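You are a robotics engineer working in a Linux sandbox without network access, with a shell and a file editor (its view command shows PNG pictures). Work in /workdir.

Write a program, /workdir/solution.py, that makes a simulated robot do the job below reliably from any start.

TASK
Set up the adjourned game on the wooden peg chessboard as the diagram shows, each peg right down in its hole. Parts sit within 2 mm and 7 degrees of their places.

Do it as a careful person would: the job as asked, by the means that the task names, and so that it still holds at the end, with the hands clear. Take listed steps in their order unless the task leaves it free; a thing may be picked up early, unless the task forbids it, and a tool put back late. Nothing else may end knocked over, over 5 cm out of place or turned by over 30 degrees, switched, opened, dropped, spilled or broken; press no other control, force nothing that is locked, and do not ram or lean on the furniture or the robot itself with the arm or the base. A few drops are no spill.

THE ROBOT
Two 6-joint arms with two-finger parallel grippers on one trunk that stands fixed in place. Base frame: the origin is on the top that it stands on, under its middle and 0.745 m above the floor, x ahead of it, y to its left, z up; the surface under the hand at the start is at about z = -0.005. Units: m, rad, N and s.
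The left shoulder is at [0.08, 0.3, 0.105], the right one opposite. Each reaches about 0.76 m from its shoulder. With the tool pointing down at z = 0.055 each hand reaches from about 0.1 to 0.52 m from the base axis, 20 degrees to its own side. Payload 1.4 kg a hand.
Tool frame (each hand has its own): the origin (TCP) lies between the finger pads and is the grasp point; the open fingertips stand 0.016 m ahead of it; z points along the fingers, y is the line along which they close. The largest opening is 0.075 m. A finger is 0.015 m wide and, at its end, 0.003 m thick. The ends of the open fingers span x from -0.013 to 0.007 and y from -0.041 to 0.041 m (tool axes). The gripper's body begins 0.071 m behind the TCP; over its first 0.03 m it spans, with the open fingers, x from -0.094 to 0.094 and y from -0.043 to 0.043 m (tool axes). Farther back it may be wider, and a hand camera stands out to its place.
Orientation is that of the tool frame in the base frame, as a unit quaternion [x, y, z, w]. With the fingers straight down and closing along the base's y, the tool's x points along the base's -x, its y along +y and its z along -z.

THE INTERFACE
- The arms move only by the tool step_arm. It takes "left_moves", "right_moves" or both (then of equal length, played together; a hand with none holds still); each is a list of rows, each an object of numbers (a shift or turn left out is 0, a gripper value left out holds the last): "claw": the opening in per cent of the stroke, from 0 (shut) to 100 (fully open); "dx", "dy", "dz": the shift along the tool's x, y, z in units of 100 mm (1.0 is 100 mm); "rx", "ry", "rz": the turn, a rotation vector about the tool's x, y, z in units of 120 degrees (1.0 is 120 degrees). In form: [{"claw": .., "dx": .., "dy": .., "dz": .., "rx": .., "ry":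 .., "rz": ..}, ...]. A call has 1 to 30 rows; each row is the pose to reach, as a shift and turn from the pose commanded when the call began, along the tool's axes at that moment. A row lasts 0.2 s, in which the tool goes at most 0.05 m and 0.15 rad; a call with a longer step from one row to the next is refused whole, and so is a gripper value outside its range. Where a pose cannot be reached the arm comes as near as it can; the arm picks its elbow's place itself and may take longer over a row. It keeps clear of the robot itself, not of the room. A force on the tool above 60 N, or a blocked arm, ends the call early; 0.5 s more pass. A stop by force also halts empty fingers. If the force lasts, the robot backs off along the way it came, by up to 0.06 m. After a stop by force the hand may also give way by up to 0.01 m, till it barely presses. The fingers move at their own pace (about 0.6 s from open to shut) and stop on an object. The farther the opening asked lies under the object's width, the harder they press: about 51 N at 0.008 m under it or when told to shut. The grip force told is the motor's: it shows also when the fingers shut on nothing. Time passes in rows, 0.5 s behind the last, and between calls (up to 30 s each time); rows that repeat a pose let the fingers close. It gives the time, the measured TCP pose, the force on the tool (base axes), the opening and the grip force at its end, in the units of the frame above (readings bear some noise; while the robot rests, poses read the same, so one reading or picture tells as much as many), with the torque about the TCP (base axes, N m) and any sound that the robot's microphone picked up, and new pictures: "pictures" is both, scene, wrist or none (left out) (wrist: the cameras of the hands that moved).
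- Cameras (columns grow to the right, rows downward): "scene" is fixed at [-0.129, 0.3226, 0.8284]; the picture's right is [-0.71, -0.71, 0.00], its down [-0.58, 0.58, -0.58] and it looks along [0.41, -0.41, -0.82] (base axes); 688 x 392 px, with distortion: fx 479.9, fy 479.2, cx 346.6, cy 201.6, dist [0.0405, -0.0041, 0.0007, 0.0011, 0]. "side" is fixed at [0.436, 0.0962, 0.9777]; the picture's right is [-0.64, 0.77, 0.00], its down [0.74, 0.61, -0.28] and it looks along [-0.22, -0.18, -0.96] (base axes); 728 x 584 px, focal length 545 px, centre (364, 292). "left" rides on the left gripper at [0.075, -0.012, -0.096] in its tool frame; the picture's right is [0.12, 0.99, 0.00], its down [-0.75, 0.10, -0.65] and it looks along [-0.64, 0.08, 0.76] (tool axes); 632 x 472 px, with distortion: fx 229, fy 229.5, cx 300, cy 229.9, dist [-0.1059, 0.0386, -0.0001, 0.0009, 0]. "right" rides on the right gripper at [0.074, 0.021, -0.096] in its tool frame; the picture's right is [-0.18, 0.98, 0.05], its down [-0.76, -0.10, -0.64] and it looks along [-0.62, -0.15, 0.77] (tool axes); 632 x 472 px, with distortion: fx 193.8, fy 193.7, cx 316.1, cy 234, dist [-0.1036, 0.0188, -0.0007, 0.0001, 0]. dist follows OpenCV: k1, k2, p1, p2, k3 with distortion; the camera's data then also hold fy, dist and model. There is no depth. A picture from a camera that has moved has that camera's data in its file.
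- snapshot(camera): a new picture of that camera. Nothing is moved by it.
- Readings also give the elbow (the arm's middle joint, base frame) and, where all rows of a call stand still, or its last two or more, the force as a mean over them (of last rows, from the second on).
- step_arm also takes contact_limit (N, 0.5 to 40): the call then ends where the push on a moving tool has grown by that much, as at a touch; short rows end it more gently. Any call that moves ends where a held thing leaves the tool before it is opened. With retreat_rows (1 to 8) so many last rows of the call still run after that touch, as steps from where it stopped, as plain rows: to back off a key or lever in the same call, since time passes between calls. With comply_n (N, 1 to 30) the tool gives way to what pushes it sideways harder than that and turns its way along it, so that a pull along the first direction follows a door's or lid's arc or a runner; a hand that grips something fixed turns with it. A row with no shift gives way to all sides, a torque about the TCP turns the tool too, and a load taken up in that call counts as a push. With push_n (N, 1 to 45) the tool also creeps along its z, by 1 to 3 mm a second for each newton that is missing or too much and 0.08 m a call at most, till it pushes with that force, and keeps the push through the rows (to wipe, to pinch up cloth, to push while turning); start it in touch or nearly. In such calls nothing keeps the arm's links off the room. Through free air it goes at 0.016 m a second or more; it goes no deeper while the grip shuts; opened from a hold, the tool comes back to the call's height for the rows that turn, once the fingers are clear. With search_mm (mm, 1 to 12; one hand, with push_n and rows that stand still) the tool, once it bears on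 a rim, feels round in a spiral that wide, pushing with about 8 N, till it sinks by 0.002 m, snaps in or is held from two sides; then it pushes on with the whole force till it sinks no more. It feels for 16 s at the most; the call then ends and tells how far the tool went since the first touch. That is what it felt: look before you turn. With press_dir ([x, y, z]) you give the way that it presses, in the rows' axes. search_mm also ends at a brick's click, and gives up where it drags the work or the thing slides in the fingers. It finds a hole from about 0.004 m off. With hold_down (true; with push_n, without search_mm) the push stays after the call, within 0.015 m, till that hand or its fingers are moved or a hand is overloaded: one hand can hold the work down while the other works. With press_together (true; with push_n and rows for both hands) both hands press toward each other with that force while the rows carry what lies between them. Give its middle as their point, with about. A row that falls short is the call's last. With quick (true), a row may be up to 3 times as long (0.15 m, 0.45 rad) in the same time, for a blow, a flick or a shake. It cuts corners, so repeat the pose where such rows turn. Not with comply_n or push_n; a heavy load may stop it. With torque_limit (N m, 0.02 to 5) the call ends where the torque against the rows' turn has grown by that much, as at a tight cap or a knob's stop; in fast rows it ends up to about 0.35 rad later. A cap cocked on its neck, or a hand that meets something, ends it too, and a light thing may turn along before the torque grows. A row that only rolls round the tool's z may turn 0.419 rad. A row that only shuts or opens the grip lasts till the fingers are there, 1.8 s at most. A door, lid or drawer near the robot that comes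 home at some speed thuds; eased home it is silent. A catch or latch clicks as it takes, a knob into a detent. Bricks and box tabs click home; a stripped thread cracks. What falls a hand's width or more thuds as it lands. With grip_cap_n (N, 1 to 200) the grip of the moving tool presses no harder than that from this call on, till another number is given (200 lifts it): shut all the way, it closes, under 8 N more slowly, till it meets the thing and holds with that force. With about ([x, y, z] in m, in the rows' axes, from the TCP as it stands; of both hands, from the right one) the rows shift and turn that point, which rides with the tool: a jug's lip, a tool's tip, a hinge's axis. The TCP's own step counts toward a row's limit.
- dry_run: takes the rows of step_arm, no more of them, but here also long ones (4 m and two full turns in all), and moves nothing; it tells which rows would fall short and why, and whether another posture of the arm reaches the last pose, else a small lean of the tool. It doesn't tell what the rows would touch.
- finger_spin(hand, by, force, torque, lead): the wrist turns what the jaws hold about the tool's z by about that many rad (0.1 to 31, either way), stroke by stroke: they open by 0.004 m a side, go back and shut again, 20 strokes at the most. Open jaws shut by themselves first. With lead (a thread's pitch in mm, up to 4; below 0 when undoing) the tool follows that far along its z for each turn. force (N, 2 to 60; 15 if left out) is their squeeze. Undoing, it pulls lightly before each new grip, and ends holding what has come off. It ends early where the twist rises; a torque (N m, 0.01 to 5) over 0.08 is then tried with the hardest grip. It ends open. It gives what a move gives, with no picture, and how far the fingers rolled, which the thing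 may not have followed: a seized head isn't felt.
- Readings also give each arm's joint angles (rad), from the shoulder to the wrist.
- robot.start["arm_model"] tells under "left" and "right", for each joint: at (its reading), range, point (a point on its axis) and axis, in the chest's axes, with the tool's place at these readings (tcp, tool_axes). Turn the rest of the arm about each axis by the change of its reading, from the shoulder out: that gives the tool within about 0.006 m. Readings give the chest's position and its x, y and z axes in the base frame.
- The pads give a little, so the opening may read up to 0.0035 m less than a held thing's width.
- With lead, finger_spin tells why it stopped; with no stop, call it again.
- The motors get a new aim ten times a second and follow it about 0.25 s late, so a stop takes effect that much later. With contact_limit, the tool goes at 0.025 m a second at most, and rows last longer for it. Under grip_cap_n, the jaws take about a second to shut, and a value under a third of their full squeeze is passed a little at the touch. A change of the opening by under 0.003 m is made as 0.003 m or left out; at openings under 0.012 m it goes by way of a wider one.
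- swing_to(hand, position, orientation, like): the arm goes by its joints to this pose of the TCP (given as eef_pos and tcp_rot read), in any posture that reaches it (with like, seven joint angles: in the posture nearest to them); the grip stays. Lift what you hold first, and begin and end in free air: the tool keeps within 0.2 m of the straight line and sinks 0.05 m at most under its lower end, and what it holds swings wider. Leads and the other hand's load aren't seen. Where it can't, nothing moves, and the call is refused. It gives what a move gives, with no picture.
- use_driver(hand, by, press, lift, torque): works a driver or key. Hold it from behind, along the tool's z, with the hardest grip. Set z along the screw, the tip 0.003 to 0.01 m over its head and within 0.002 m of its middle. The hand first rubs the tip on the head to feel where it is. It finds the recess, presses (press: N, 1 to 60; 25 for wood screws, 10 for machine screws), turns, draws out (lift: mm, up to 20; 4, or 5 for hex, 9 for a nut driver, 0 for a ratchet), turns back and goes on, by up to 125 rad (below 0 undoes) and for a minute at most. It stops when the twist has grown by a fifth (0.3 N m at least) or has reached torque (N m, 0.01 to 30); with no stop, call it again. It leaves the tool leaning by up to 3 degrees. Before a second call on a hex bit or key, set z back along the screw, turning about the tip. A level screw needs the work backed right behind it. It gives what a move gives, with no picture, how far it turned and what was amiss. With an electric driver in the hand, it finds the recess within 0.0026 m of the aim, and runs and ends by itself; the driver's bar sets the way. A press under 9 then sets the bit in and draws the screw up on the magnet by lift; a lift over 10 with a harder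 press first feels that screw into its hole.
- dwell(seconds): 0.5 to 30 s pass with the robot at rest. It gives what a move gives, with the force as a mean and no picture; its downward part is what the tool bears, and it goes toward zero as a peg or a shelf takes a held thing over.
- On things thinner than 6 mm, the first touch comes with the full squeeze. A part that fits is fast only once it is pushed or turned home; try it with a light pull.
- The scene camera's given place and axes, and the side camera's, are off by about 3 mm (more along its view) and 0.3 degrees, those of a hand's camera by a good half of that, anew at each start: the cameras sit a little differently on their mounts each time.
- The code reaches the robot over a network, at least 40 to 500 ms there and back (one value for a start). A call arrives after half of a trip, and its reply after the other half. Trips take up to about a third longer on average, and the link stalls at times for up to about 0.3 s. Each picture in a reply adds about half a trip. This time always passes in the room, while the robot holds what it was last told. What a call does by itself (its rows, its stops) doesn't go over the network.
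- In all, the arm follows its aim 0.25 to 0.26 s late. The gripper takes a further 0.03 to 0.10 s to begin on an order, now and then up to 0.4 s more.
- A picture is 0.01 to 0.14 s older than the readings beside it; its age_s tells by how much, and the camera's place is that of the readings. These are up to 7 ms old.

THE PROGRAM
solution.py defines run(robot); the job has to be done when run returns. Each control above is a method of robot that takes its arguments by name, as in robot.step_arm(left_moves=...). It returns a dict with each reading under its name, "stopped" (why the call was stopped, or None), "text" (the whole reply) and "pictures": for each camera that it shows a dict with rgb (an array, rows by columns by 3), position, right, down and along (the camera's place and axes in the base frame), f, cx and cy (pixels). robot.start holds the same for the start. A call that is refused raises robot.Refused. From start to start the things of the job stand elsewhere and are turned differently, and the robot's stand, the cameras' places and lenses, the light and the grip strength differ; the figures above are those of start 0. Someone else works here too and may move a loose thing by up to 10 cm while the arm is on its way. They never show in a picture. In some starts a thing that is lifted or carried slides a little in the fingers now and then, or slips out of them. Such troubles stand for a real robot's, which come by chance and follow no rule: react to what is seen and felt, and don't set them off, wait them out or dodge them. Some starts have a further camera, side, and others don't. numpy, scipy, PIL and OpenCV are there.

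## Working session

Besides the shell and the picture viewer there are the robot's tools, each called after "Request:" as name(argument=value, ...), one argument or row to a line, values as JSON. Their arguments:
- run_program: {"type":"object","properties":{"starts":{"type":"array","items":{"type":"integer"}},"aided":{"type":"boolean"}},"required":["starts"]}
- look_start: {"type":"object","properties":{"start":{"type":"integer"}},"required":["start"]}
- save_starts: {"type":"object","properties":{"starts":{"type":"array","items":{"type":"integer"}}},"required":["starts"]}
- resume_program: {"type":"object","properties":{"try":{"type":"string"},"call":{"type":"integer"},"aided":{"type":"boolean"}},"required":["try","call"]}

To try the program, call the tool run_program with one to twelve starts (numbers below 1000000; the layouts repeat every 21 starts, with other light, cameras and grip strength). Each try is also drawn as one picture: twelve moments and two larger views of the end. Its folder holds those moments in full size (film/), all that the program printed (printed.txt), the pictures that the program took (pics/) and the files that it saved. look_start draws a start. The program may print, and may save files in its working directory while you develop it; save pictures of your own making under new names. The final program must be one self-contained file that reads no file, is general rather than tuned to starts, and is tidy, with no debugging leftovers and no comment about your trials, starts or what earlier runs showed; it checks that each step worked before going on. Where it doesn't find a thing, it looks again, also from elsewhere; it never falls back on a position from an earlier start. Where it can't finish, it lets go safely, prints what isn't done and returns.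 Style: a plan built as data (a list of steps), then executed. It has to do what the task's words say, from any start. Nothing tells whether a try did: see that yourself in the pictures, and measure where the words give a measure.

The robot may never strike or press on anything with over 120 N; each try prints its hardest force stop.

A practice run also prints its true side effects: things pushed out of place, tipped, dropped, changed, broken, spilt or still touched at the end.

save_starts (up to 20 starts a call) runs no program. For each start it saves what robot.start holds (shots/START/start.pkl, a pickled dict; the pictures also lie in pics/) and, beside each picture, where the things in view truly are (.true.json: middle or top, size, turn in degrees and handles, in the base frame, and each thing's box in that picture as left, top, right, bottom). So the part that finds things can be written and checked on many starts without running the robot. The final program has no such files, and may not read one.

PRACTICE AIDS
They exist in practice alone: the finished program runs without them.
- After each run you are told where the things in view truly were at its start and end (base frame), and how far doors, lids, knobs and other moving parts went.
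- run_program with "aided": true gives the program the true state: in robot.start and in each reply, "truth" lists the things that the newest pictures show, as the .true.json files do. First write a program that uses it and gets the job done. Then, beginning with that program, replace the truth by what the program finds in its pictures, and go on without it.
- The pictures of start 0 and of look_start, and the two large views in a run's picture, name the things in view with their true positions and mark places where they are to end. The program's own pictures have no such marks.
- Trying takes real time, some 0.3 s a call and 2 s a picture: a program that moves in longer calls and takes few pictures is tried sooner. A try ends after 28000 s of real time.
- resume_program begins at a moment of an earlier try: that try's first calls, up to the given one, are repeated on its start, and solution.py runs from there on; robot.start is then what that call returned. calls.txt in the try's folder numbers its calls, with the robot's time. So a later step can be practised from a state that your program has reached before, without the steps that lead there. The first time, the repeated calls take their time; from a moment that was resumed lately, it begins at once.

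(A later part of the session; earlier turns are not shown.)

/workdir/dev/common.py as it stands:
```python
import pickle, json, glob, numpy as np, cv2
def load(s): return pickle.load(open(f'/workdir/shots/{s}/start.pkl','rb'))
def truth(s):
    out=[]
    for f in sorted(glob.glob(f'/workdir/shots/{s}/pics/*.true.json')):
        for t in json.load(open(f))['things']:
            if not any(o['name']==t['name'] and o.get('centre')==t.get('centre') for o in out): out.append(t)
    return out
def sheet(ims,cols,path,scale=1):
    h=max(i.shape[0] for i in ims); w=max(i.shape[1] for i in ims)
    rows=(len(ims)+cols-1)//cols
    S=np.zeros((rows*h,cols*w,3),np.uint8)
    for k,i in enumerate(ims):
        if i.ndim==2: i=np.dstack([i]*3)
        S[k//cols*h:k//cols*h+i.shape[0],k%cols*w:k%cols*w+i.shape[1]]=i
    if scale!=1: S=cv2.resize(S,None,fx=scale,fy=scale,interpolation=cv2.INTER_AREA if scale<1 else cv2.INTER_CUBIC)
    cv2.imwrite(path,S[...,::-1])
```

View /workdir/runs/004_start0/film.png

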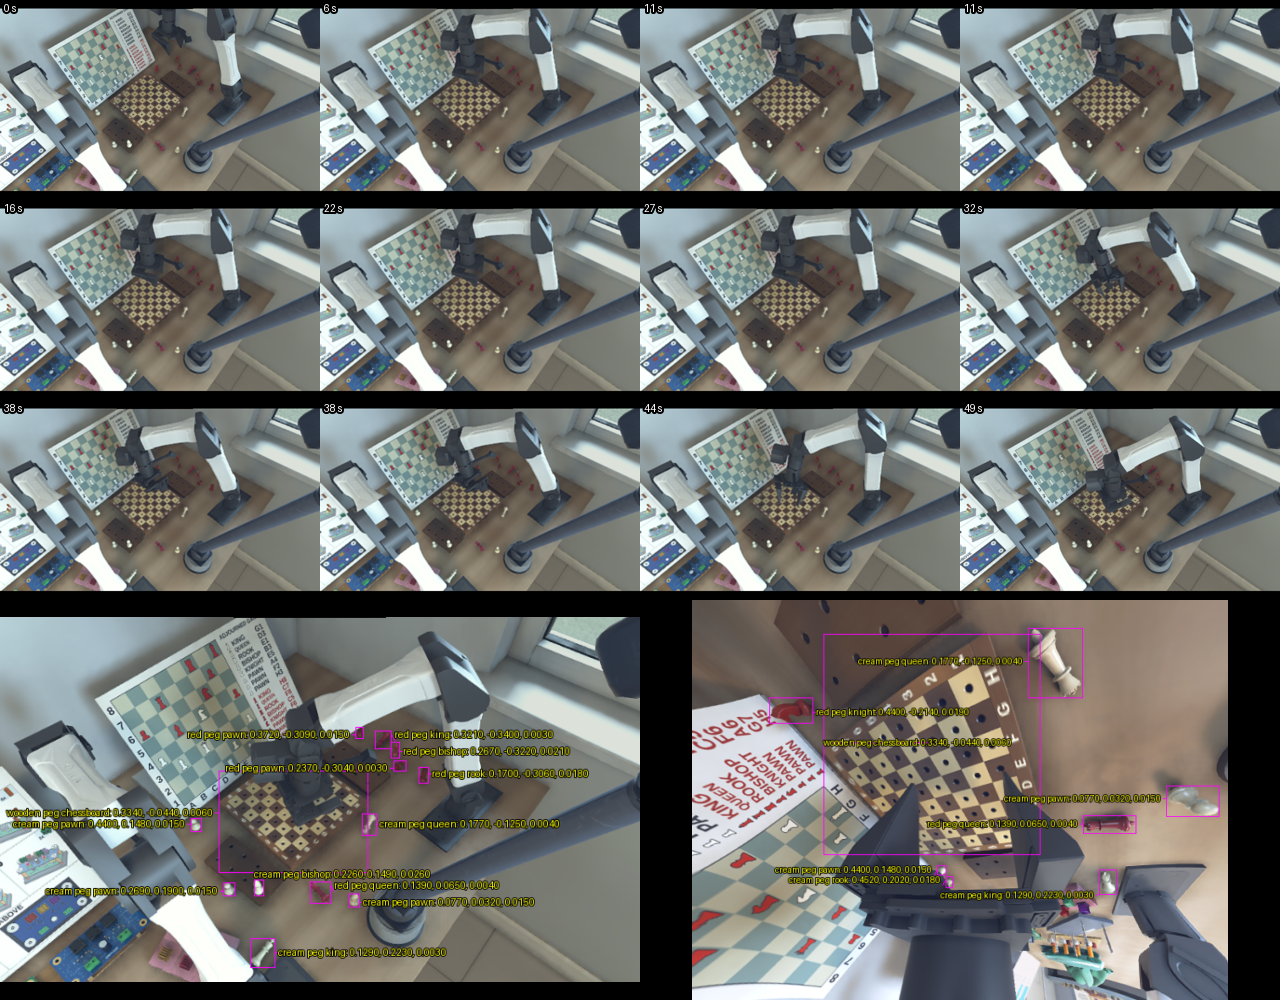

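```bash
cd /workdir
cat > dev/geo.py <<'E'
import numpy as np, cv2
from scipy.spatial.transform import Rotation as Rot
from scipy.spatial import cKDTree
from scipy.optimize import least_squares
def pose(R=None,p=(0,0,0)):
    T=np.eye(4); T[:3,3]=p
    if R is not None: T[:3,:3]=R
    return T
def rot(v): return cv2.Rodrigues(np.asarray(v,float))[0]
def rotvec(R): return Rot.from_matrix(R).as_rotvec()
inv=np.linalg.inv
def apply(T,P): return np.asarray(P)@T[:3,:3].T+T[:3,3]
class View:
    def __init__(s,p):
        s.rgb=np.asarray(p['rgb']); s.f=np.array([p['f'],p.get('fy',p['f'])]); s.c=np.array([p['cx'],p['cy']])
        s.dist=np.array(p.get('dist',np.zeros(5)),float)
        s.T=pose(Rot.from_matrix(np.array([p['right'],p['down'],p['along']]).T).as_matrix(),p['position'])
        s.K=np.array([[s.f[0],0,s.c[0]],[0,s.f[1],s.c[1]],[0,0,1]])
    def pix(s,Q):
        z=np.maximum(Q[...,2],1e-4); x=Q[...,0]/z; y=Q[...,1]/z; r2=x*x+y*y
        k1,k2,p1,p2,k3=s.dist; g=1+r2*(k1+r2*(k2+r2*k3))
        return np.stack([x*g+2*p1*x*y+p2*(r2+2*x*x),y*g+p1*(r2+2*y*y)+2*p2*x*y],-1)*s.f+s.c
    def project(s,P): return s.pix(apply(inv(s.T),P))
    def norm(s,uv):
        uv=np.asarray(uv,float)
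        return cv2.undistortPointsIter(uv.reshape(-1,1,2),s.K,s.dist,None,None,(3,60,1e-6)).reshape(uv.shape)
    def sample(s,img,P):
        uv=s.project(P).astype(np.float32)
        return cv2.remap(img,uv[...,0],uv[...,1],cv2.INTER_LINEAR)
J=[0,1,3,4,5,6]
class Kin:
    def __init__(s,start,side):
        m=start['arm_model'][side]; ch=np.array([0,0,.105])
        s.at=np.array(m['at'])[J]; s.pt=np.array(m['point'])[J]+ch; s.ax=np.array(m['axis'])[J]; s.ax/=np.linalg.norm(s.ax,axis=1)[:,None]
        s.rng=np.array(m['range'])[J]; s.T0=pose(Rot.from_matrix(np.array(m['tool_axes']).T).as_matrix(),np.array(m['tcp'])+ch)
    def chain(s,q):
        T=np.eye(4); P=[];A=[]
        for i in range(6):
            P.append(apply(T,s.pt[i])); A.append(T[:3,:3]@s.ax[i])
            R=rot(s.ax[i]*(q[i]-s.at[i])); T=T@pose(R,s.pt[i]-R@s.pt[i])
        return T@s.T0,np.array(P),np.array(A)
    def fk(s,q): return s.chain(q)[0]
    def ik(s,G,q,clip=True):
        q=np.array(q,float)
        for _ in range(60):
            T,P,A=s.chain(q); e=np.r_[G[:3,3]-T[:3,3],.2*rotvec(G[:3,:3]@T[:3,:3].T)]
            if np.linalg.norm(e)<1e-6: break
            Jm=np.r_[np.cross(A,T[:3,3]-P).T,.2*A.T]; d=np.linalg.solve(Jm.T@Jm+1e-6*np.eye(6),Jm.T@e)
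            q=q+d*min(1,.4/np.abs(d).max())
            if clip: q=np.clip(q,s.rng[:,0],s.rng[:,1])
        return q,np.linalg.norm(e)
def read_pose(r,side): return pose(Rot.from_quat(r[side+'_tcp_rot']).as_matrix(),r[side+'_eef_pos'])
E
cat > dev/a.py <<'E'
from common import *; from geo import *
np.set_printoptions(precision=4,suppress=True,linewidth=160)
L=pickle.load(open('/workdir/runs/004_start0/log.pkl','rb'))
K=Kin(L[0][2],'right')
T,P,A=K.chain([0,0,np.pi/2,np.pi/2,np.pi/2,0]); print(T,P,A,sep='\n')
T,P,A=Kin(L[0][2],'left').chain([0,0,np.pi/2,np.pi/2,np.pi/2,0]); print(T[:3,3],P[0],A.round(2).tolist(),sep='\n')
ims=[]
for n,k,r in L:
    if 'right_eef_pos' in r: last=r
    if n=='snapshot':
        v=View(r['pictures']['right']); Tr=read_pose(last,'right'); Tf=K.fk(np.array(last['right_joint angles'])[J])
        M=inv(Tr)@v.T; M2=inv(Tf)@v.T
        if len(ims)<8: print(M[:3,3],rotvec(M[:3,:3]),'|',M2[:3,3],rotvec(M2[:3,:3]))
        g=np.arange(-.16,.16,.0007); X,Y=np.meshgrid(g,g)
        ims.append(v.sample(v.rgb,np.dstack([.334-Y,-.044-X,X*0+.017])))
sheet(ims[:6],3,'/workdir/v/a.png')
E
cd dev; python3 a.py; python3 -c "
import numpy as np,time
a=np.random.rand(2000,2000).astype('f4');t=time.time();a@a;print(16/(time.time()-t),'GFLOPS')"; lscpu | grep "Model name"
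```

```text
[[-1.      0.0001 -0.      0.281 ]
 [ 0.0001  1.      0.     -0.3   ]
 [ 0.      0.     -1.      0.1887]
 [ 0.      0.      0.      1.    ]]
[[ 0.06   -0.3     0.0641]
 [ 0.08   -0.3     0.105 ]
 [ 0.08   -0.3     0.369 ]
 [ 0.325  -0.3     0.429 ]
 [ 0.3645 -0.3     0.355 ]
 [ 0.325  -0.3     0.3197]]
[[ 0.      0.      1.    ]
 [ 0.0001  1.      0.    ]
 [ 0.0001  1.     -0.    ]
 [ 0.0001  1.      0.    ]
 [-1.      0.0001  0.    ]
 [-0.      0.     -1.    ]]
[0.2809 0.3    0.1887]
[0.06   0.3    0.0641]
[[0.0, 0.0, -1.0], [-0.0, 1.0, 0.0], [-0.0, 1.0, -0.0], [-0.0, 1.0, -0.0], [1.0, 0.0, -0.0], [-0.0, 0.0, 1.0]]
[ 0.0736  0.0204 -0.0955] [-0.4562 -0.6374  1.6549] | [ 0.0737  0.0203 -0.0955] [-0.4564 -0.6379  1.6543]
[ 0.0735  0.0199 -0.0954] [-0.4553 -0.6385  1.654 ] | [ 0.0737  0.0202 -0.0951] [-0.452  -0.6392  1.6554]
[ 0.0738  0.0201 -0.0954] [-0.4584 -0.6407  1.6556] | [ 0.0738  0.0199 -0.0958] [-0.4584 -0.6402  1.6537]
[ 0.0737  0.0201 -0.095 ] [-0.4602 -0.6411  1.6554] | [ 0.0736  0.0201 -0.0952] [-0.4606 -0.6427  1.655 ]
[ 0.0733  0.0203 -0.0955] [-0.4535 -0.6382  1.6557] | [ 0.073   0.0203 -0.0956] [-0.4547 -0.6396  1.6565]
[ 0.0733  0.0204 -0.0954] [-0.4572 -0.6411  1.6531] | [ 0.0738  0.0201 -0.0953] [-0.4592 -0.64    1.6556]
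[ 0.0738  0.0205 -0.0957] [-0.4551 -0.6413  1.6562] | [ 0.0737  0.0203 -0.0954] [-0.4548 -0.6412  1.6581]
[ 0.0734  0.0199 -0.0954] [-0.4574 -0.64    1.6538] | [ 0.0738  0.0201 -0.0952] [-0.4575 -0.6404  1.6559]
410.9620139990324 GFLOPSbash: lscpu: command not found
```

View /workdir/v/a.png

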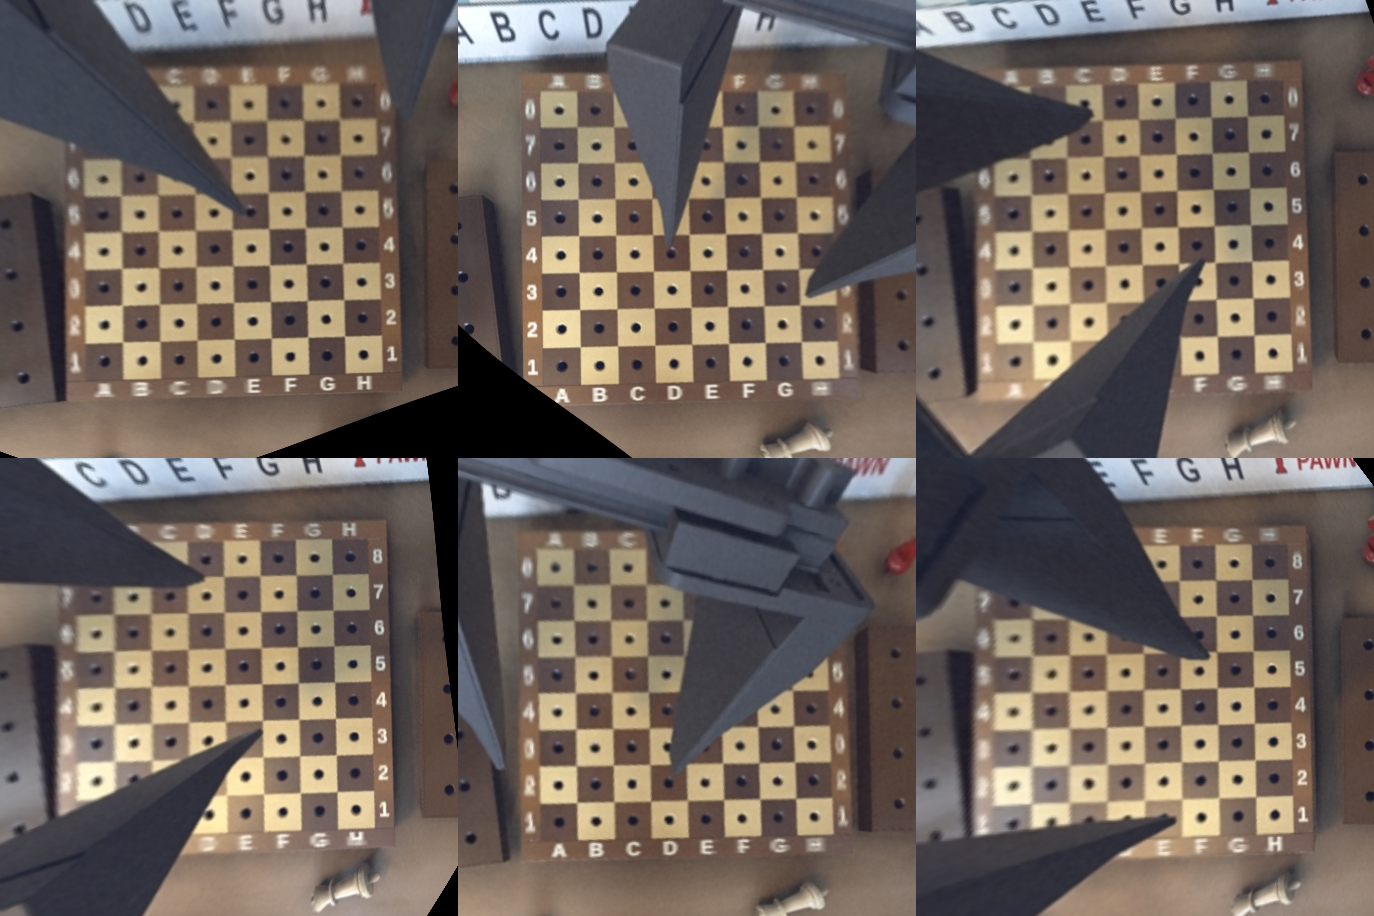

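```bash
cd /workdir/dev; cat > brd.py <<'E'
from geo import *
SQ=.026
def track(v,B,reach=.010,rounds=3,SQ=SQ):
    """B: board pose in the frame of v.T. returns camera pose in board frame"""
    grey=v.rgb.astype(np.float32)@np.float32([.45,.55,0])
    C=inv(B)@v.T; res=.0007; h=11
    k=np.arange(-h,h+1); tpl=np.outer(np.tanh(k/1.5),np.tanh(k/1.5)).astype(np.float32)
    ij=np.array([(i,j) for i in range(-3,4) for j in range(-3,4)])
    for it in range(rounds):
        m=int((reach if it==0 else .003)/res); g=np.arange(-h-m,h+m+1)*res; X,Y=np.meshgrid(g,g)
        Ci=inv(C); P=[];U=[]
        for i,j in ij:
            Q=apply(Ci,np.dstack([X+i*SQ,Y+j*SQ,X*0])); uv=v.pix(Q).astype(np.float32); c=uv[h+m,h+m]
            if not(8<c[0]<v.rgb.shape[1]-8 and 8<c[1]<v.rgb.shape[0]-8) or Q[h+m,h+m,2]<.35*np.linalg.norm(Q[h+m,h+m]): continue
            im=cv2.remap(grey,uv[...,0],uv[...,1],cv2.INTER_LINEAR)
            s=cv2.matchTemplate(im,tpl*(-1 if (i+j)%2==0 else 1),cv2.TM_CCOEFF_NORMED)
            y,x=np.unravel_index(s.argmax(),s.shape)
            if s[y,x]<(.75 if it==0 else .9) or min(x,y)==0 or max(x,y)==2*m: continue
            dx=(s[y,x+1]-s[y,x-1])/(2*(2*s[y,x]-s[y,x+1]-s[y,x-1])); dy=(s[y+1,x]-s[y-1,x])/(2*(2*s[y,x]-s[y+1,x]-s[y-1,x]))
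            P.append([i*SQ,j*SQ,0]); U.append(v.pix(apply(Ci,[i*SQ+(x+dx-m)*res,j*SQ+(y+dy-m)*res,0])))
        if len(P)<6: return None
        P=np.array(P);U=np.array(U)
        f=lambda x:(v.pix(apply(pose(rot(x[:3]),x[3:])@Ci,P))-U).ravel()
        r=least_squares(f,np.zeros(6),loss='soft_l1',f_scale=.3,x_scale=[1,1,1,.1,.1,.1])
        C=inv(pose(rot(r.x[:3]),r.x[3:])@Ci)
    return C,len(P),np.sqrt(np.mean(r.fun**2))
E
cat > a.py <<'E'
from common import *; from brd import *
import time
np.set_printoptions(precision=2,suppress=True,linewidth=160)
L=pickle.load(open('/workdir/runs/004_start0/log.pkl','rb'))
K=Kin(L[0][2],'right'); B=pose(rot([0,0,np.radians(-89.5)]),[.334,-.044,.017])
D=[]
for n,k,r in L:
    if 'right_eef_pos' in r: last=r
    if n=='snapshot':
        v=View(r['pictures']['right']); q=np.array(last['right_joint angles'])[J]; Tr=K.fk(q)
        t=time.time(); C,nn,rms=track(v,B); M=inv(Tr)@v.T; Tt=B@C@inv(M)
        print(nn,round(rms,2),round(time.time()-t,2),q,(Tt-Tr)[:3,3]*1000,np.degrees(rotvec(Tt[:3,:3]@Tr[:3,:3].T)),np.degrees(K.ik(Tt,q,False)[0]-q))
E
python3 a.py
```

```text
43 0.1 0.04 [0.58 0.39 1.4  1.37 1.57 0.05] [-3.68  2.29  3.56] [-0.56 -1.04 -0.99] [ 0.96 -0.94  0.39  0.01  1.04  1.96]
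43 0.1 0.04 [0.57 0.58 1.35 1.44 1.4  0.94] [1.54 3.71 2.34] [-1.2  -1.37 -0.66] [ 0.88 -0.06 -1.04  0.31  1.37  1.92]
41 0.09 0.04 [ 0.92  0.39  1.48  1.28  1.88 -1.27] [-2.93 -3.96  4.08] [-0.07 -1.23 -1.23] [ 0.34 -1.16  1.01 -0.03  1.    1.66]
39 0.08 0.04 [ 0.78  0.36  1.56  1.16  1.61 -1.11] [-2.9  -4.02  3.92] [-0.69 -0.98 -0.92] [ 0.39 -1.16  0.9   0.11  1.27  1.22]
31 0.1 0.04 [0.69 0.69 1.12 1.52 1.09 0.57] [-0.01  2.07  2.34] [-1.17 -1.35 -0.59] [ 0.66 -0.46 -0.57 -0.04  1.51  1.73]
38 0.07 0.04 [ 0.65  0.52  1.35  1.52  1.36 -0.95] [-0.65 -1.6   3.53] [-0.91 -1.23 -0.94] [ 0.31 -0.92  0.44 -0.26  1.13  1.6 ]
38 0.17 0.04 [ 0.72  0.42  1.54  1.21  1.69 -0.17] [-3.44  0.08  2.69] [-0.39 -0.92 -0.94] [ 0.64 -0.88  0.65  0.    0.87  1.61]
44 0.13 0.04 [ 0.92  0.36  1.5   1.13  1.53 -1.25] [-1.57 -6.76  2.03] [-0.78 -0.8  -1.42] [ 0.11 -1.12  1.22  0.01  1.33  1.35]
42 0.11 0.04 [ 1.05  0.97  0.79  1.43  2.15 -0.95] [-4.35 -3.08  0.42] [ 0.11 -1.09 -0.87] [ 0.42 -1.58  3.19 -1.35  0.82  1.61]
34 0.1 0.04 [0.64 0.2  1.84 0.9  1.16 1.28] [-0.13  0.9   3.21] [-1.17 -0.37 -0.98] [ 0.66 -0.38 -0.79  1.    1.46  1.49]
46 0.04 0.04 [0.39 0.41 1.5  1.12 1.08 1.16] [1.07 0.44 3.88] [-1.15 -0.18 -1.16] [ 0.37 -0.37 -0.84  0.77  1.28  1.58]
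47 0.06 0.04 [ 0.69  0.51  1.22  1.46  1.39 -0.24] [-2.49 -0.26  3.61] [-0.65 -1.09 -1.23] [ 0.55 -1.09  0.64 -0.28  1.14  1.84]
34 0.1 0.03 [ 1.06  0.57  1.31  1.14  1.8  -0.86] [-5.05 -3.21  2.34] [-0.17 -1.03 -1.03] [ 0.73 -1.21  1.61 -0.35  1.18  1.68]
39 0.07 0.04 [ 0.95  0.29  1.72  1.11  1.72 -0.37] [-4.15 -0.86  4.41] [-0.3  -1.32 -0.87] [ 0.99 -1.07  0.49  0.35  1.3   1.85]
```

```bash
cd /workdir/dev; cat > a.py <<'E'
from common import *; from brd import *
import time
np.set_printoptions(precision=2,suppress=True,linewidth=160)
L=pickle.load(open('/workdir/runs/004_start0/log.pkl','rb'))
K=Kin(L[0][2],'right'); B=pose(rot([0,0,np.radians(-89.5)]),[.334,-.044,.017])
D=[];Ms=[];prev=None;last=None
for n,k,r in L:
    if 'right_eef_pos' in r: prev=last;last=r
    if n=='snapshot':
        v=View(r['pictures']['right']); q=np.array(last['right_joint angles'])[J]; Tr=K.fk(q)
        C,nn,rms=track(v,B); Ms.append(inv(Tr)@v.T); D.append([q,B@C,v.T,q-np.array(prev['right_joint angles'])[J]])
M=pose(Rot.from_matrix([m[:3,:3] for m in Ms]).mean().as_matrix(),np.mean([m[:3,3] for m in Ms],0))
for d in D: d[0]=K.ik(d[2]@inv(M),d[0],False)[0]
def res(x,w):
    o=[]
    for q,C,_,dq in D:
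        T=pose(rot(x[12:15]),x[15:18])@K.fk(q+x[:6]+x[18:24]*np.sign(dq))@pose(rot(x[6:9]),x[9:12])@M
        o+=[*((C@inv(M))[:3,3]-(T@inv(M))[:3,3])*1000,*np.degrees(rotvec(C[:3,:3]@T[:3,:3].T))*3]
    return np.r_[o,x/w]
for name,w in [('off',[.05]*6+[.003]*3+[.003]*3+[1e-5]*2+[.01,.001,.001,.001]+[1e-6]*6),('off+tool',[.05]*6+[.05]*3+[.01]*3+[1e-5]*2+[.01,.001,.001,.001]+[1e-6]*6),('off+back',[.05]*6+[.005]*3+[.005]*3+[1e-5]*2+[.01,.001,.001,.001]+[.05]*6),('all',[.05]*6+[.05]*3+[.01]*3+[.02]*2+[.02,.01,.01,.01]+[.05]*6)]:
    r=least_squares(res,np.zeros(24),args=(np.array(w),)); e=r.fun[:-24].reshape(-1,6); x=r.x
    print(name,e.std(0),'\n off',np.degrees(x[:6]),'tool',np.degrees(x[6:9]),x[9:12]*1000,'base',np.degrees(x[12:15]),x[15:18]*1000,'back',np.degrees(x[18:]))
print(e)
E
python3 a.py
```

```text
off [0.82 0.86 1.1  0.55 0.74 0.49] 
 off [ 0.47  0.34  0.07 -0.62  1.07  1.07] tool [ 0.03 -0.14 -0.01] [ 2.31  3.54 -5.  ] base [-0.   -0.   -0.43] [-0.3  0.2  0.4] back [-0.  0. -0. -0. -0. -0.]
off+tool [0.82 0.87 1.07 0.57 0.7  0.49] 
 off [ 0.45  0.4   0.13 -0.7   1.08  0.65] tool [ 0.05 -0.2   0.4 ] [ 2.5   3.91 -5.66] base [-0.   -0.   -0.43] [-0.32  0.34  0.36] back [-0. -0. -0. -0. -0. -0.]
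off+back [0.67 0.57 1.   0.49 0.53 0.32] 
 off [ 0.55  0.49 -0.17 -0.57  1.01  1.08] tool [ 0.12 -0.1   0.  ] [ 2.44  3.38 -5.27] base [-0.   -0.   -0.53] [-0.32 -0.01  0.24] back [-0.1  -0.04 -0.08 -0.19 -0.17 -0.12]
all [0.51 0.47 0.58 0.36 0.51 0.3 ] 
 off [ 0.12  0.73  0.21 -0.96  0.34  0.68] tool [ 0.11 -0.15  0.47] [ 2.49  3.36 -5.63] base [-0.43 -0.72 -0.04] [-0.34 -2.52 -1.41] back [-0.11 -0.06 -0.1  -0.16 -0.17 -0.12]
[[-0.56  0.79 -0.43  0.26 -0.35  0.23]
 [ 0.29  0.43  0.41  0.03 -0.55 -0.04]
 [ 0.19 -0.83 -0.12  0.19 -0.54 -0.08]
 [-0.08 -0.18 -0.16 -0.25  0.19 -0.15]
 [ 0.06  0.35  0.71  0.26 -0.91  0.1 ]
 [ 0.41  0.11 -0.29 -0.67 -0.43  0.28]
 [ 0.69  0.02 -0.73  0.36  0.39  0.29]
 [ 0.05 -0.29  0.36 -0.21 -0.1  -0.17]
 [ 0.46 -0.68 -0.99 -0.37  0.57 -0.24]
 [-0.74 -0.26 -0.33 -0.04  0.58 -0.37]
 [-0.69 -0.47 -0.18  0.01  0.93 -0.5 ]
 [ 0.23 -0.1   0.38 -0.15 -0.37  0.27]
 [-0.96  0.62  0.05 -0.54 -0.22  0.65]
 [ 0.65  0.45  1.32  0.75 -0.1  -0.14]]
```

```bash
cd /workdir; cat > dev/rig.py <<'E'
from geo import *
import pickle,time
np.set_printoptions(precision=2,suppress=True,linewidth=180)
def down(yaw,tilt=0,side=0):
    return (Rot.from_euler('z',yaw,degrees=True)*Rot.from_quat([0,1,0,0])*Rot.from_euler('YX',[tilt,side],degrees=True)).as_matrix()
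class Rig:
    def __init__(s,robot):
        s.r=robot; s.log=[('start',{},robot.start,{})]; s.last=dict(robot.start)
        st=robot.start if 'arm_model' in robot.start else pickle.load(open('/workdir/shots/0/start.pkl','rb'))
        s.K={h:Kin(st,h) for h in('left','right')}; s.cmd={}; s.qc={}
        for h in s.K: s.sync(h)
    def sync(s,h):
        T=read_pose(s.last,h); s.cmd[h]=T; s.qc[h]=s.q(h)
        s.call('swing_to',hand=h,position=T[:3,3].tolist(),orientation=Rot.from_matrix(T[:3,:3]).as_quat().tolist())
    def call(s,name,**k):
        r=getattr(s.r,name)(**k); s.log.append((name,k,r,dict(s.qc))); s.last.update({a:b for a,b in r.items() if a!='pictures'})
        if r['stopped']: print('STOP',r['stopped'])
        return r
    def q(s,h): return s.K[h].ik(read_pose(s.last,h),np.array(s.last[h+'_joint angles'])[J],False)[0]
    def rows(s,h,qs,claw=None):
        out=[]
        for q in qs:
            D=inv(s.cmd[h])@s.K[h].fk(q); v=np.r_[D[:3,3]*10,rotvec(D[:3,:3])/np.radians(120)]
            out.append(dict(zip(('dx','dy','dz','rx','ry','rz'),v.tolist())))
        if claw is not None: out[0]['claw']=claw
        s.cmd[h]=s.K[h].fk(qs[-1]); s.qc[h]=np.array(qs[-1]); return out
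    def play(s,d,claw=None,**k): return s.call('step_arm',**{h+'_moves':s.rows(h,qs,claw) for h,qs in d.items()},**k)
    def solve(s,h,T):
        q,e=s.K[h].ik(T,s.qc[h])
        if e>1e-3: print('ik short',h,e,q)
        return q
    def go(s,d,claw=None,**k):
        Q={h:(s.solve(h,T) if np.ndim(T)==2 else T) for h,T in d.items()}
        n=int(max(max(np.abs(Q[h]-s.qc[h]).max()/.07,1) for h in Q))+1
        P={h:[s.qc[h]+(Q[h]-s.qc[h])*(i+1)/n for i in range(n)] for h in Q}
        for a in range(0,n,30): r=s.play({h:P[h][a:a+30] for h in P},claw,**(k if a+30>=n else {}))
        return r
    def snap(s,c):
        r=s.call('snapshot',camera=c); r['last']=dict(s.last); return View(r['pictures'][c])
    def save(s): pickle.dump(s.log,open('log.pkl','wb'))
E
cat > solution.py <<'E'
import sys; sys.path.insert(0,'/workdir/dev')
from rig import *
def run(robot):
    g=Rig(robot); H=('left','right')
    try:
        g.go({'left':pose(down(0),[.25,.3,.10]),'right':pose(down(0),[.42,-.36,.10])})
        for sgn,n in((1,14),(-1,22),(1,22)):
            for i in range(n): g.play({h:[g.qc[h]+sgn*.002*np.array([1,1,-1,1,1,1])] for h in H})
    finally: g.save()
E
cat > dev/plot.py <<'E'
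import numpy as np, cv2
COL=[(220,0,0),(0,140,0),(0,0,230),(200,120,0),(150,0,170),(0,160,170),(0,0,0),(120,120,120)]
def plot(series,title='',w=380,h=260,dots=True,lines=True,eq=False):
    im=np.full((h,w,3),255,np.uint8); X=np.concatenate([s[0] for s in series]); Y=np.concatenate([s[1] for s in series])
    x0,x1,y0,y1=X.min(),X.max()+1e-9,Y.min(),Y.max()+1e-9
    f=lambda x,y:(int(40+(x-x0)/(x1-x0)*(w-50)),int(h-20-(y-y0)/(y1-y0)*(h-40)))
    if y0<0<y1: cv2.line(im,f(x0,0),f(x1,0),(200,200,200))
    for k,(x,y) in enumerate(series):
        P=[f(a,b) for a,b in zip(x,y)]
        if lines: cv2.polylines(im,[np.array(P)],False,COL[k%8],1,cv2.LINE_AA)
        if dots:
            for p in P: cv2.circle(im,p,1,COL[k%8],-1)
    for t,p in((title,(60,12)),(f'{y1:.3g}',(0,24)),(f'{y0:.3g}',(0,h-20)),(f'{x0:.3g}',(35,h-4)),(f'{x1:.3g}',(w-40,h-4))): cv2.putText(im,t,p,0,.4,(0,0,0),1,cv2.LINE_AA)
    return im
E
```

```text
(no output)
```

Request:
run_program(
  starts=[0,14],
)

```text
start 0: the program ran to its end; ended at 49 s after 61 calls; force stops 0; side effects: none; picture: runs/005_start0/film.png
truly, at the start (base frame, m): wooden peg chessboard middle [0.334, -0.044, 0.006], turned -90.0 degrees; cream peg king middle [0.129, 0.223, 0.003], turned 7.0 degrees; cream peg queen middle [0.177, -0.125, 0.004], turned -157.0 degrees; cream peg rook middle [0.452, 0.202, 0.018], turned -31.0 degrees; cream peg bishop middle [0.226, 0.149, 0.026], turned -133.0 degrees; cream peg knight middle [0.363, 0.27, 0.019], turned 94.0 degrees; cream peg pawn middle [0.077, 0.032, 0.015], turned 67.0 degrees; cream peg pawn middle [0.44, 0.148, 0.015], turned -176.0 degrees; cream peg pawn middle [0.269, 0.19, 0.015], turned -134.0 degrees; red peg king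 middle [0.321, -0.34, 0.003], turned -169.0 degrees; red peg queen middle [0.139, 0.065, 0.004], turned 84.0 degrees; red peg rook middle [0.17, -0.306, 0.018], turned 75.0 degrees; red peg bishop middle [0.267, -0.322, 0.021], turned -1.0 degrees; red peg knight middle [0.44, -0.214, 0.019], turned 40.0 degrees; red peg pawn middle [0.372, -0.309, 0.015], turned 6.0 degrees; red peg pawn middle [0.237, -0.304, 0.003], turned 1.0 degrees
truly, at the end (base frame, m): wooden peg chessboard middle [0.334, -0.044, 0.006], turned -90.0 degrees; cream peg king middle [0.129, 0.223, 0.003], turned 7.0 degrees; cream peg queen middle [0.177, -0.125, 0.004], turned -157.0 degrees; cream peg rook middle [0.452, 0.202, 0.018], turned -31.0 degrees; cream peg bishop middle [0.226, 0.149, 0.026], turned -133.0 degrees; cream peg knight middle [0.363, 0.27, 0.019], turned 94.0 degrees; cream peg pawn middle [0.077, 0.032, 0.015], turned 67.0 degrees; cream peg pawn middle [0.44, 0.148, 0.015], turned -176.0 degrees; cream peg pawn middle [0.269, 0.19, 0.015], turned -134.0 degrees; red peg king middle [0.321, -0.34, 0.003], turned -169.0 degrees; red peg queen middle [0.139, 0.065, 0.004], turned 84.0 degrees; red peg rook middle [0.17, -0.306, 0.018], turned 75.0 degrees; red peg bishop middle [0.267, -0.322, 0.021], turned -1.0 degrees; red peg knight middle [0.44, -0.214, 0.019], turned 40.0 degrees; red peg pawn middle [0.372, -0.309, 0.015], turned 6.0 degrees; red peg pawn middle [0.237, -0.304, 0.003], turned 1.0 degrees

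start 14: the program ran to its end; ended at 52 s after 61 calls; force stops 0; side effects: none; picture: runs/005_start14/film.png
truly, at the start (base frame, m): wooden peg chessboard middle [0.333, -0.18, 0.003], turned -82.0 degrees; cream peg king middle [0.318, 0.08, 0.001], turned -81.0 degrees; cream peg queen middle [0.083, -0.074, 0.001], turned -147.0 degrees; cream peg rook middle [0.481, 0.11, 0.015], turned 118.0 degrees; cream peg bishop middle [0.435, 0.005, 0.018], turned -147.0 degrees; cream peg knight middle [0.149, -0.138, 0.016], turned 169.0 degrees; cream peg pawn middle [0.058, -0.133, 0.012], turned 6.0 degrees; cream peg pawn middle [0.172, 0.005, 0.012], turned 71.0 degrees; cream peg pawn middle [0.152, 0.063, 0.012], turned -20.0 degrees; red peg king middle [0.168, -0.483, 0.001], turned -124.0 degrees; red peg queen middle [0.16, -0.305, 0.001], turned 152.0 degrees; red peg rook middle [0.402, -0.322, 0.015], turned 37.0 degrees; red peg bishop middle [0.27, -0.528, 0.018], turned -72.0 degrees; red peg knight middle [0.463, -0.42, 0.016], turned 89.0 degrees; red peg pawn middle [0.246, -0.475, 0.012], turned -10.0 degrees; red peg pawn middle [0.451, -0.317, 0.012], turned 48.0 degrees
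truly, at the end (base frame, m): wooden peg chessboard middle [0.333, -0.18, 0.003], turned -82.0 degrees; cream peg king middle [0.318, 0.08, 0.001], turned -81.0 degrees; cream peg queen middle [0.083, -0.074, 0.001], turned -147.0 degrees; cream peg rook middle [0.481, 0.11, 0.015], turned 118.0 degrees; cream peg bishop middle [0.435, 0.005, 0.018], turned -147.0 degrees; cream peg knight middle [0.149, -0.138, 0.016], turned 169.0 degrees; cream peg pawn middle [0.058, -0.133, 0.012], turned 6.0 degrees; cream peg pawn middle [0.172, 0.005, 0.012], turned 71.0 degrees; cream peg pawn middle [0.152, 0.063, 0.012], turned -20.0 degrees; red peg king middle [0.168, -0.483, 0.001], turned -124.0 degrees; red peg queen middle [0.16, -0.305, 0.001], turned 152.0 degrees; red peg rook middle [0.402, -0.322, 0.015], turned 37.0 degrees; red peg bishop middle [0.27, -0.528, 0.018], turned -72.0 degrees; red peg knight middle [0.463, -0.42, 0.016], turned 89.0 degrees; red peg pawn middle [0.246, -0.475, 0.012], turned -10.0 degrees; red peg pawn middle [0.451, -0.317, 0.012], turned 48.0 degrees
```

```bash
cd /workdir/dev; cat > a.py <<'E'
from common import *; from rig import *; from plot import plot
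S=[[] for _ in range(6)]
for s in (0,14):
  L=pickle.load(open(f'/workdir/runs/005_start{s}/log.pkl','rb'))
  for h in('left','right'):
    K=Kin(L[0][2],h); Q=[];C=[];TQ=[]
    for n,k,r,qc in L[3:]:
        q=K.ik(read_pose(r,h),np.array(r[h+'_joint angles'])[J],False)[0]; Q.append(q); C.append(qc[h])
        T,P,A=K.chain(q); TQ.append(np.cross(A,T[:3,3]-P)@r[h+'_force']+A@r[h+'_torque'])
    Q=np.array(Q);C=np.array(C);TQ=np.array(TQ)
    print(s,h,'stiff',[np.polyfit((Q-C)[:,j],TQ[:,j],1).round(2).tolist() for j in range(6)])
    for j in range(6): S[j].append(((C[:,j]-C[0,j])*1000,(Q[:,j]-C[:,j])*1000))
sheet([plot(S[j],f'j{j} (q-cmd) mrad',w=460,h=300) for j in range(6)],3,'/workdir/v/a.png')
E
python3 a.py
```

```text
0 left stiff [[2.32, -0.02], [-4.42, 0.02], [29.02, -0.06], [-18.75, -0.0], [-2.02, 0.01], [2.29, -0.0]]
0 right stiff [[10.74, -0.01], [-3.72, -0.0], [16.4, -0.03], [-6.39, 0.03], [-1.8, -0.0], [1.37, -0.01]]
14 left stiff [[7.37, -0.0], [-3.71, 0.03], [20.94, 0.02], [-12.05, 0.04], [-2.53, 0.0], [1.97, 0.0]]
14 right stiff [[3.05, -0.02], [-2.86, 0.05], [23.88, -0.07], [-16.43, 0.02], [0.06, 0.01], [1.35, -0.0]]
```

View /workdir/v/a.png

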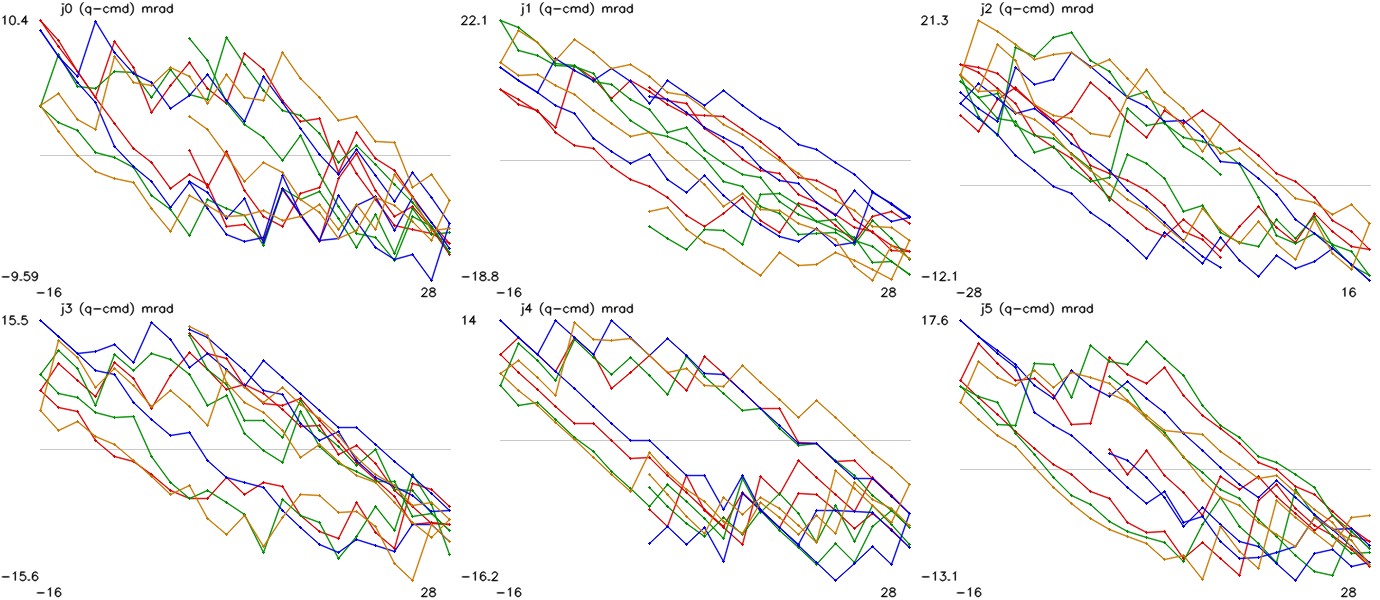

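```bash
cd /workdir; cat > solution.py <<'E'
import sys; sys.path.insert(0,'/workdir/dev')
from rig import *
def run(robot):
    g=Rig(robot); H=('left','right'); rng=np.random.default_rng(1)
    D=np.array([8,17,13,12,11,12])*1e-3
    try:
        g.go({'left':pose(down(0),[.27,.3,.10]),'right':pose(down(0),[.42,-.36,.10])})
        q0=dict(g.qc); out={}
        pats={'none':[0],
          'lin8':[(-1)**i*1.5*(1-i/8) for i in range(9)],
          'lin16':[(-1)**i*1.8*(1-i/20) for i in range(16)]+[0],
          'slow':[(-1)**(i//2)*1.4*(1-(i//2)/9) for i in range(14)]+[0],
          'big':[(-1)**i*3*(1-i/24) for i in range(25)]}
        for name,p in pats.items():
            for i in range(9):
                goal={h:q0[h]+rng.uniform(-.025,.025,6) for h in H}
                g.play({h:[goal[h]]+[goal[h]+a*D*np.array([1,1,-1,1,1,1]) for a in p] for h in H})
                for h in H: out.setdefault((name,h),[]).append(np.r_[g.q(h)-goal[h],np.array(g.last[h+'_eef_pos'])-g.cmd[h][:3,3]]*1000)
        for k,v in out.items(): print(k,np.mean(v,0).round(1),np.std(v,0).round(1))
        for i in range(8):
            g.play({h:[g.qc[h]] for h in H}); print(g.last['left_eef_pos'],g.last['right_eef_pos'])
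        for i in range(3):
            g.call('dwell',seconds=1); print(g.last['left_eef_pos'],g.last['right_eef_pos'])
    finally: g.save()
E
```

```text
(no output)
```

Request:
run_program(
  starts=[0],
  aided=true,
)

```text
start 0: the program ran to its end; ended at 171 s after 59 calls; force stops 0; side effects: none; picture: runs/006_start0/film.png
truly, at the start (base frame, m): wooden peg chessboard middle [0.334, -0.044, 0.006], turned -90.0 degrees; cream peg king middle [0.129, 0.223, 0.003], turned 7.0 degrees; cream peg queen middle [0.177, -0.125, 0.004], turned -157.0 degrees; cream peg rook middle [0.452, 0.202, 0.018], turned -31.0 degrees; cream peg bishop middle [0.226, 0.149, 0.026], turned -133.0 degrees; cream peg knight middle [0.363, 0.27, 0.019], turned 94.0 degrees; cream peg pawn middle [0.077, 0.032, 0.015], turned 67.0 degrees; cream peg pawn middle [0.44, 0.148, 0.015], turned -176.0 degrees; cream peg pawn middle [0.269, 0.19, 0.015], turned -134.0 degrees; red peg king middle [0.321, -0.34, 0.003], turned -169.0 degrees; red peg queen middle [0.139, 0.065, 0.004], turned 84.0 degrees; red peg rook middle [0.17, -0.306, 0.018], turned 75.0 degrees; red peg bishop middle [0.267, -0.322, 0.021], turned -1.0 degrees; red peg knight middle [0.44, -0.214, 0.019], turned 40.0 degrees; red peg pawn middle [0.372, -0.309, 0.015], turned 6.0 degrees; red peg pawn middle [0.237, -0.304, 0.003], turned 1.0 degrees
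truly, at the end (base frame, m): wooden peg chessboard middle [0.334, -0.044, 0.006], turned -90.0 degrees; cream peg king middle [0.129, 0.223, 0.003], turned 7.0 degrees; cream peg queen middle [0.177, -0.125, 0.004], turned -157.0 degrees; cream peg rook middle [0.452, 0.202, 0.018], turned -31.0 degrees; cream peg bishop middle [0.226, 0.149, 0.026], turned -133.0 degrees; cream peg knight middle [0.363, 0.27, 0.019], turned 94.0 degrees; cream peg pawn middle [0.077, 0.032, 0.015], turned 67.0 degrees; cream peg pawn middle [0.44, 0.148, 0.015], turned -176.0 degrees; cream peg pawn middle [0.269, 0.19, 0.015], turned -134.0 degrees; red peg king middle [0.321, -0.34, 0.003], turned -169.0 degrees; red peg queen middle [0.139, 0.065, 0.004], turned 84.0 degrees; red peg rook middle [0.17, -0.306, 0.018], turned 75.0 degrees; red peg bishop middle [0.267, -0.322, 0.021], turned -1.0 degrees; red peg knight middle [0.44, -0.214, 0.019], turned 40.0 degrees; red peg pawn middle [0.372, -0.309, 0.015], turned 6.0 degrees; red peg pawn middle [0.237, -0.304, 0.003], turned 1.0 degrees
('none', 'left') [ 2.3  0.7 -2.6  5.4  1.2  0.6 -0.6 -0.3  0.6] [3.7 7.8 7.5 8.8 6.3 4.3 2.2 1.4 1.4]
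('none', 'right') [-2.   4.1 -4.7  0.8 -1.   2.   0.8 -0.6 -0.4] [ 4.8 10.1  7.   8.6  6.9  4.2  3.1  1.4  4.1]
('lin8', 'left') [ 0.8  2.   2.4 -0.5  1.1 -1.4 -0.6  0.1 -0.9] [1.2 1.8 2.1 2.1 1.5 1.6 0.4 0.4 0.4]
('lin8', 'right') [-1.1  0.9  3.7 -0.3  0.8 -0.3 -0.8 -0.4 -1.1] [1.4 3.5 4.5 3.2 1.5 1.8 0.7 0.4 0.8]
('lin16', 'left') [ 0.5  1.3  2.3 -0.8  0.3 -1.  -0.4 -0.  -0.8] [2.5 1.7 2.5 2.3 2.  2.2 0.6 0.5 0.4]
('lin16', 'right') [-0.2  0.1  3.7 -0.2  0.3 -0.5 -0.8 -0.  -0.8] [1.4 2.6 4.5 2.7 1.  2.2 0.6 0.7 0.6]
('slow', 'left') [ 0.   1.6  2.6 -1.9  0.5  0.  -0.3  0.1 -0.9] [0.7 2.2 2.9 1.5 1.8 1.5 0.6 0.3 0.4]
('slow', 'right') [ 1.1  0.7  3.2 -0.8  0.9  0.7 -0.5  0.3 -0.9] [1.1 2.8 4.6 3.1 1.7 1.  0.9 0.5 1.4]
('big', 'left') [-1.3  0.8  2.3 -0.   0.5  0.6 -0.6  0.3 -0.6] [1.4 1.1 2.  2.2 1.6 3.1 0.7 0.3 0.4]
('big', 'right') [ 0.1  0.7  3.5 -1.2  0.8 -0.2 -0.6 -0.  -1. ] [1.  2.9 5.3 3.3 1.1 2.4 0.5 0.6 0.9]
[0.2696, 0.3038, 0.0998] [0.4083, -0.3562, 0.0879]
[0.2696, 0.3038, 0.0998] [0.4083, -0.3562, 0.0879]
[0.2696, 0.3038, 0.0998] [0.4083, -0.3562, 0.0879]
[0.2696, 0.3038, 0.0998] [0.4083, -0.3562, 0.0879]
[0.2696, 0.3038, 0.0998] [0.4083, -0.3562, 0.0879]
[0.2696, 0.3038, 0.0998] [0.4083, -0.3562, 0.0879]
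[0.2696, 0.3038, 0.0998] [0.4083, -0.3562, 0.0879]
[0.2696, 0.3038, 0.0998] [0.4083, -0.3562, 0.0879]
[0.2696, 0.3038, 0.0998] [0.4083, -0.3562, 0.0879]
[0.2696, 0.3038, 0.0998] [0.4083, -0.3562, 0.0879]
[0.2696, 0.3038, 0.0998] [0.4083, -0.3562, 0.0879]
```

```bash
cd /workdir
cat > solution.py <<'E'
import sys; sys.path.insert(0,'/workdir/dev')
from rig import *
def run(robot):
    g=Rig(robot); H=('left','right'); rng=np.random.default_rng(1)
    M={h:inv(read_pose(robot.start,h))@View(robot.start['pictures'][h]).T for h in H}
    try:
        home={h:pose(down(0,-20),[.33,s*.32,.15]) for h,s in zip(H,(1,-1))}
        for c in (100,60,30,0):
            g.go(home,claw=c); g.play({h:[g.qc[h]]*2 for h in H})
            for h in H: g.snap(h)
        for h,s in zip(H,(1,-1)):
            for i in range(30):
                for _ in range(100):
                    az=-s*rng.uniform(-20,75); r=rng.uniform(.17,.42); a=np.radians(az)
                    p=np.array([.06+r*np.cos(a),s*.3+r*np.sin(a),rng.uniform(.10,.2)])
                    look=np.degrees(np.arctan2(-.06-p[1],.33-p[0]))
                    yaw=np.clip(look+rng.uniform(-50,50),az-100,az+100)
                    T=pose(down(yaw,rng.uniform(-35,25),rng.uniform(-15,15)),p)
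                    q,e=g.K[h].ik(T,g.qc[h]); cam=(T@M[h])[:3,3]
                    if e<1e-4 and p[0]<.42 and p[0]>.16 and cam[0]>.13 and cam[0]<.44: break
                g.go({h:q},claw=[100,40,0][i%3]); g.play({h:[g.qc[h]]}); g.snap(h)
            g.go({h:home[h]})
    finally: g.save()
E
```

```text
(no output)
```

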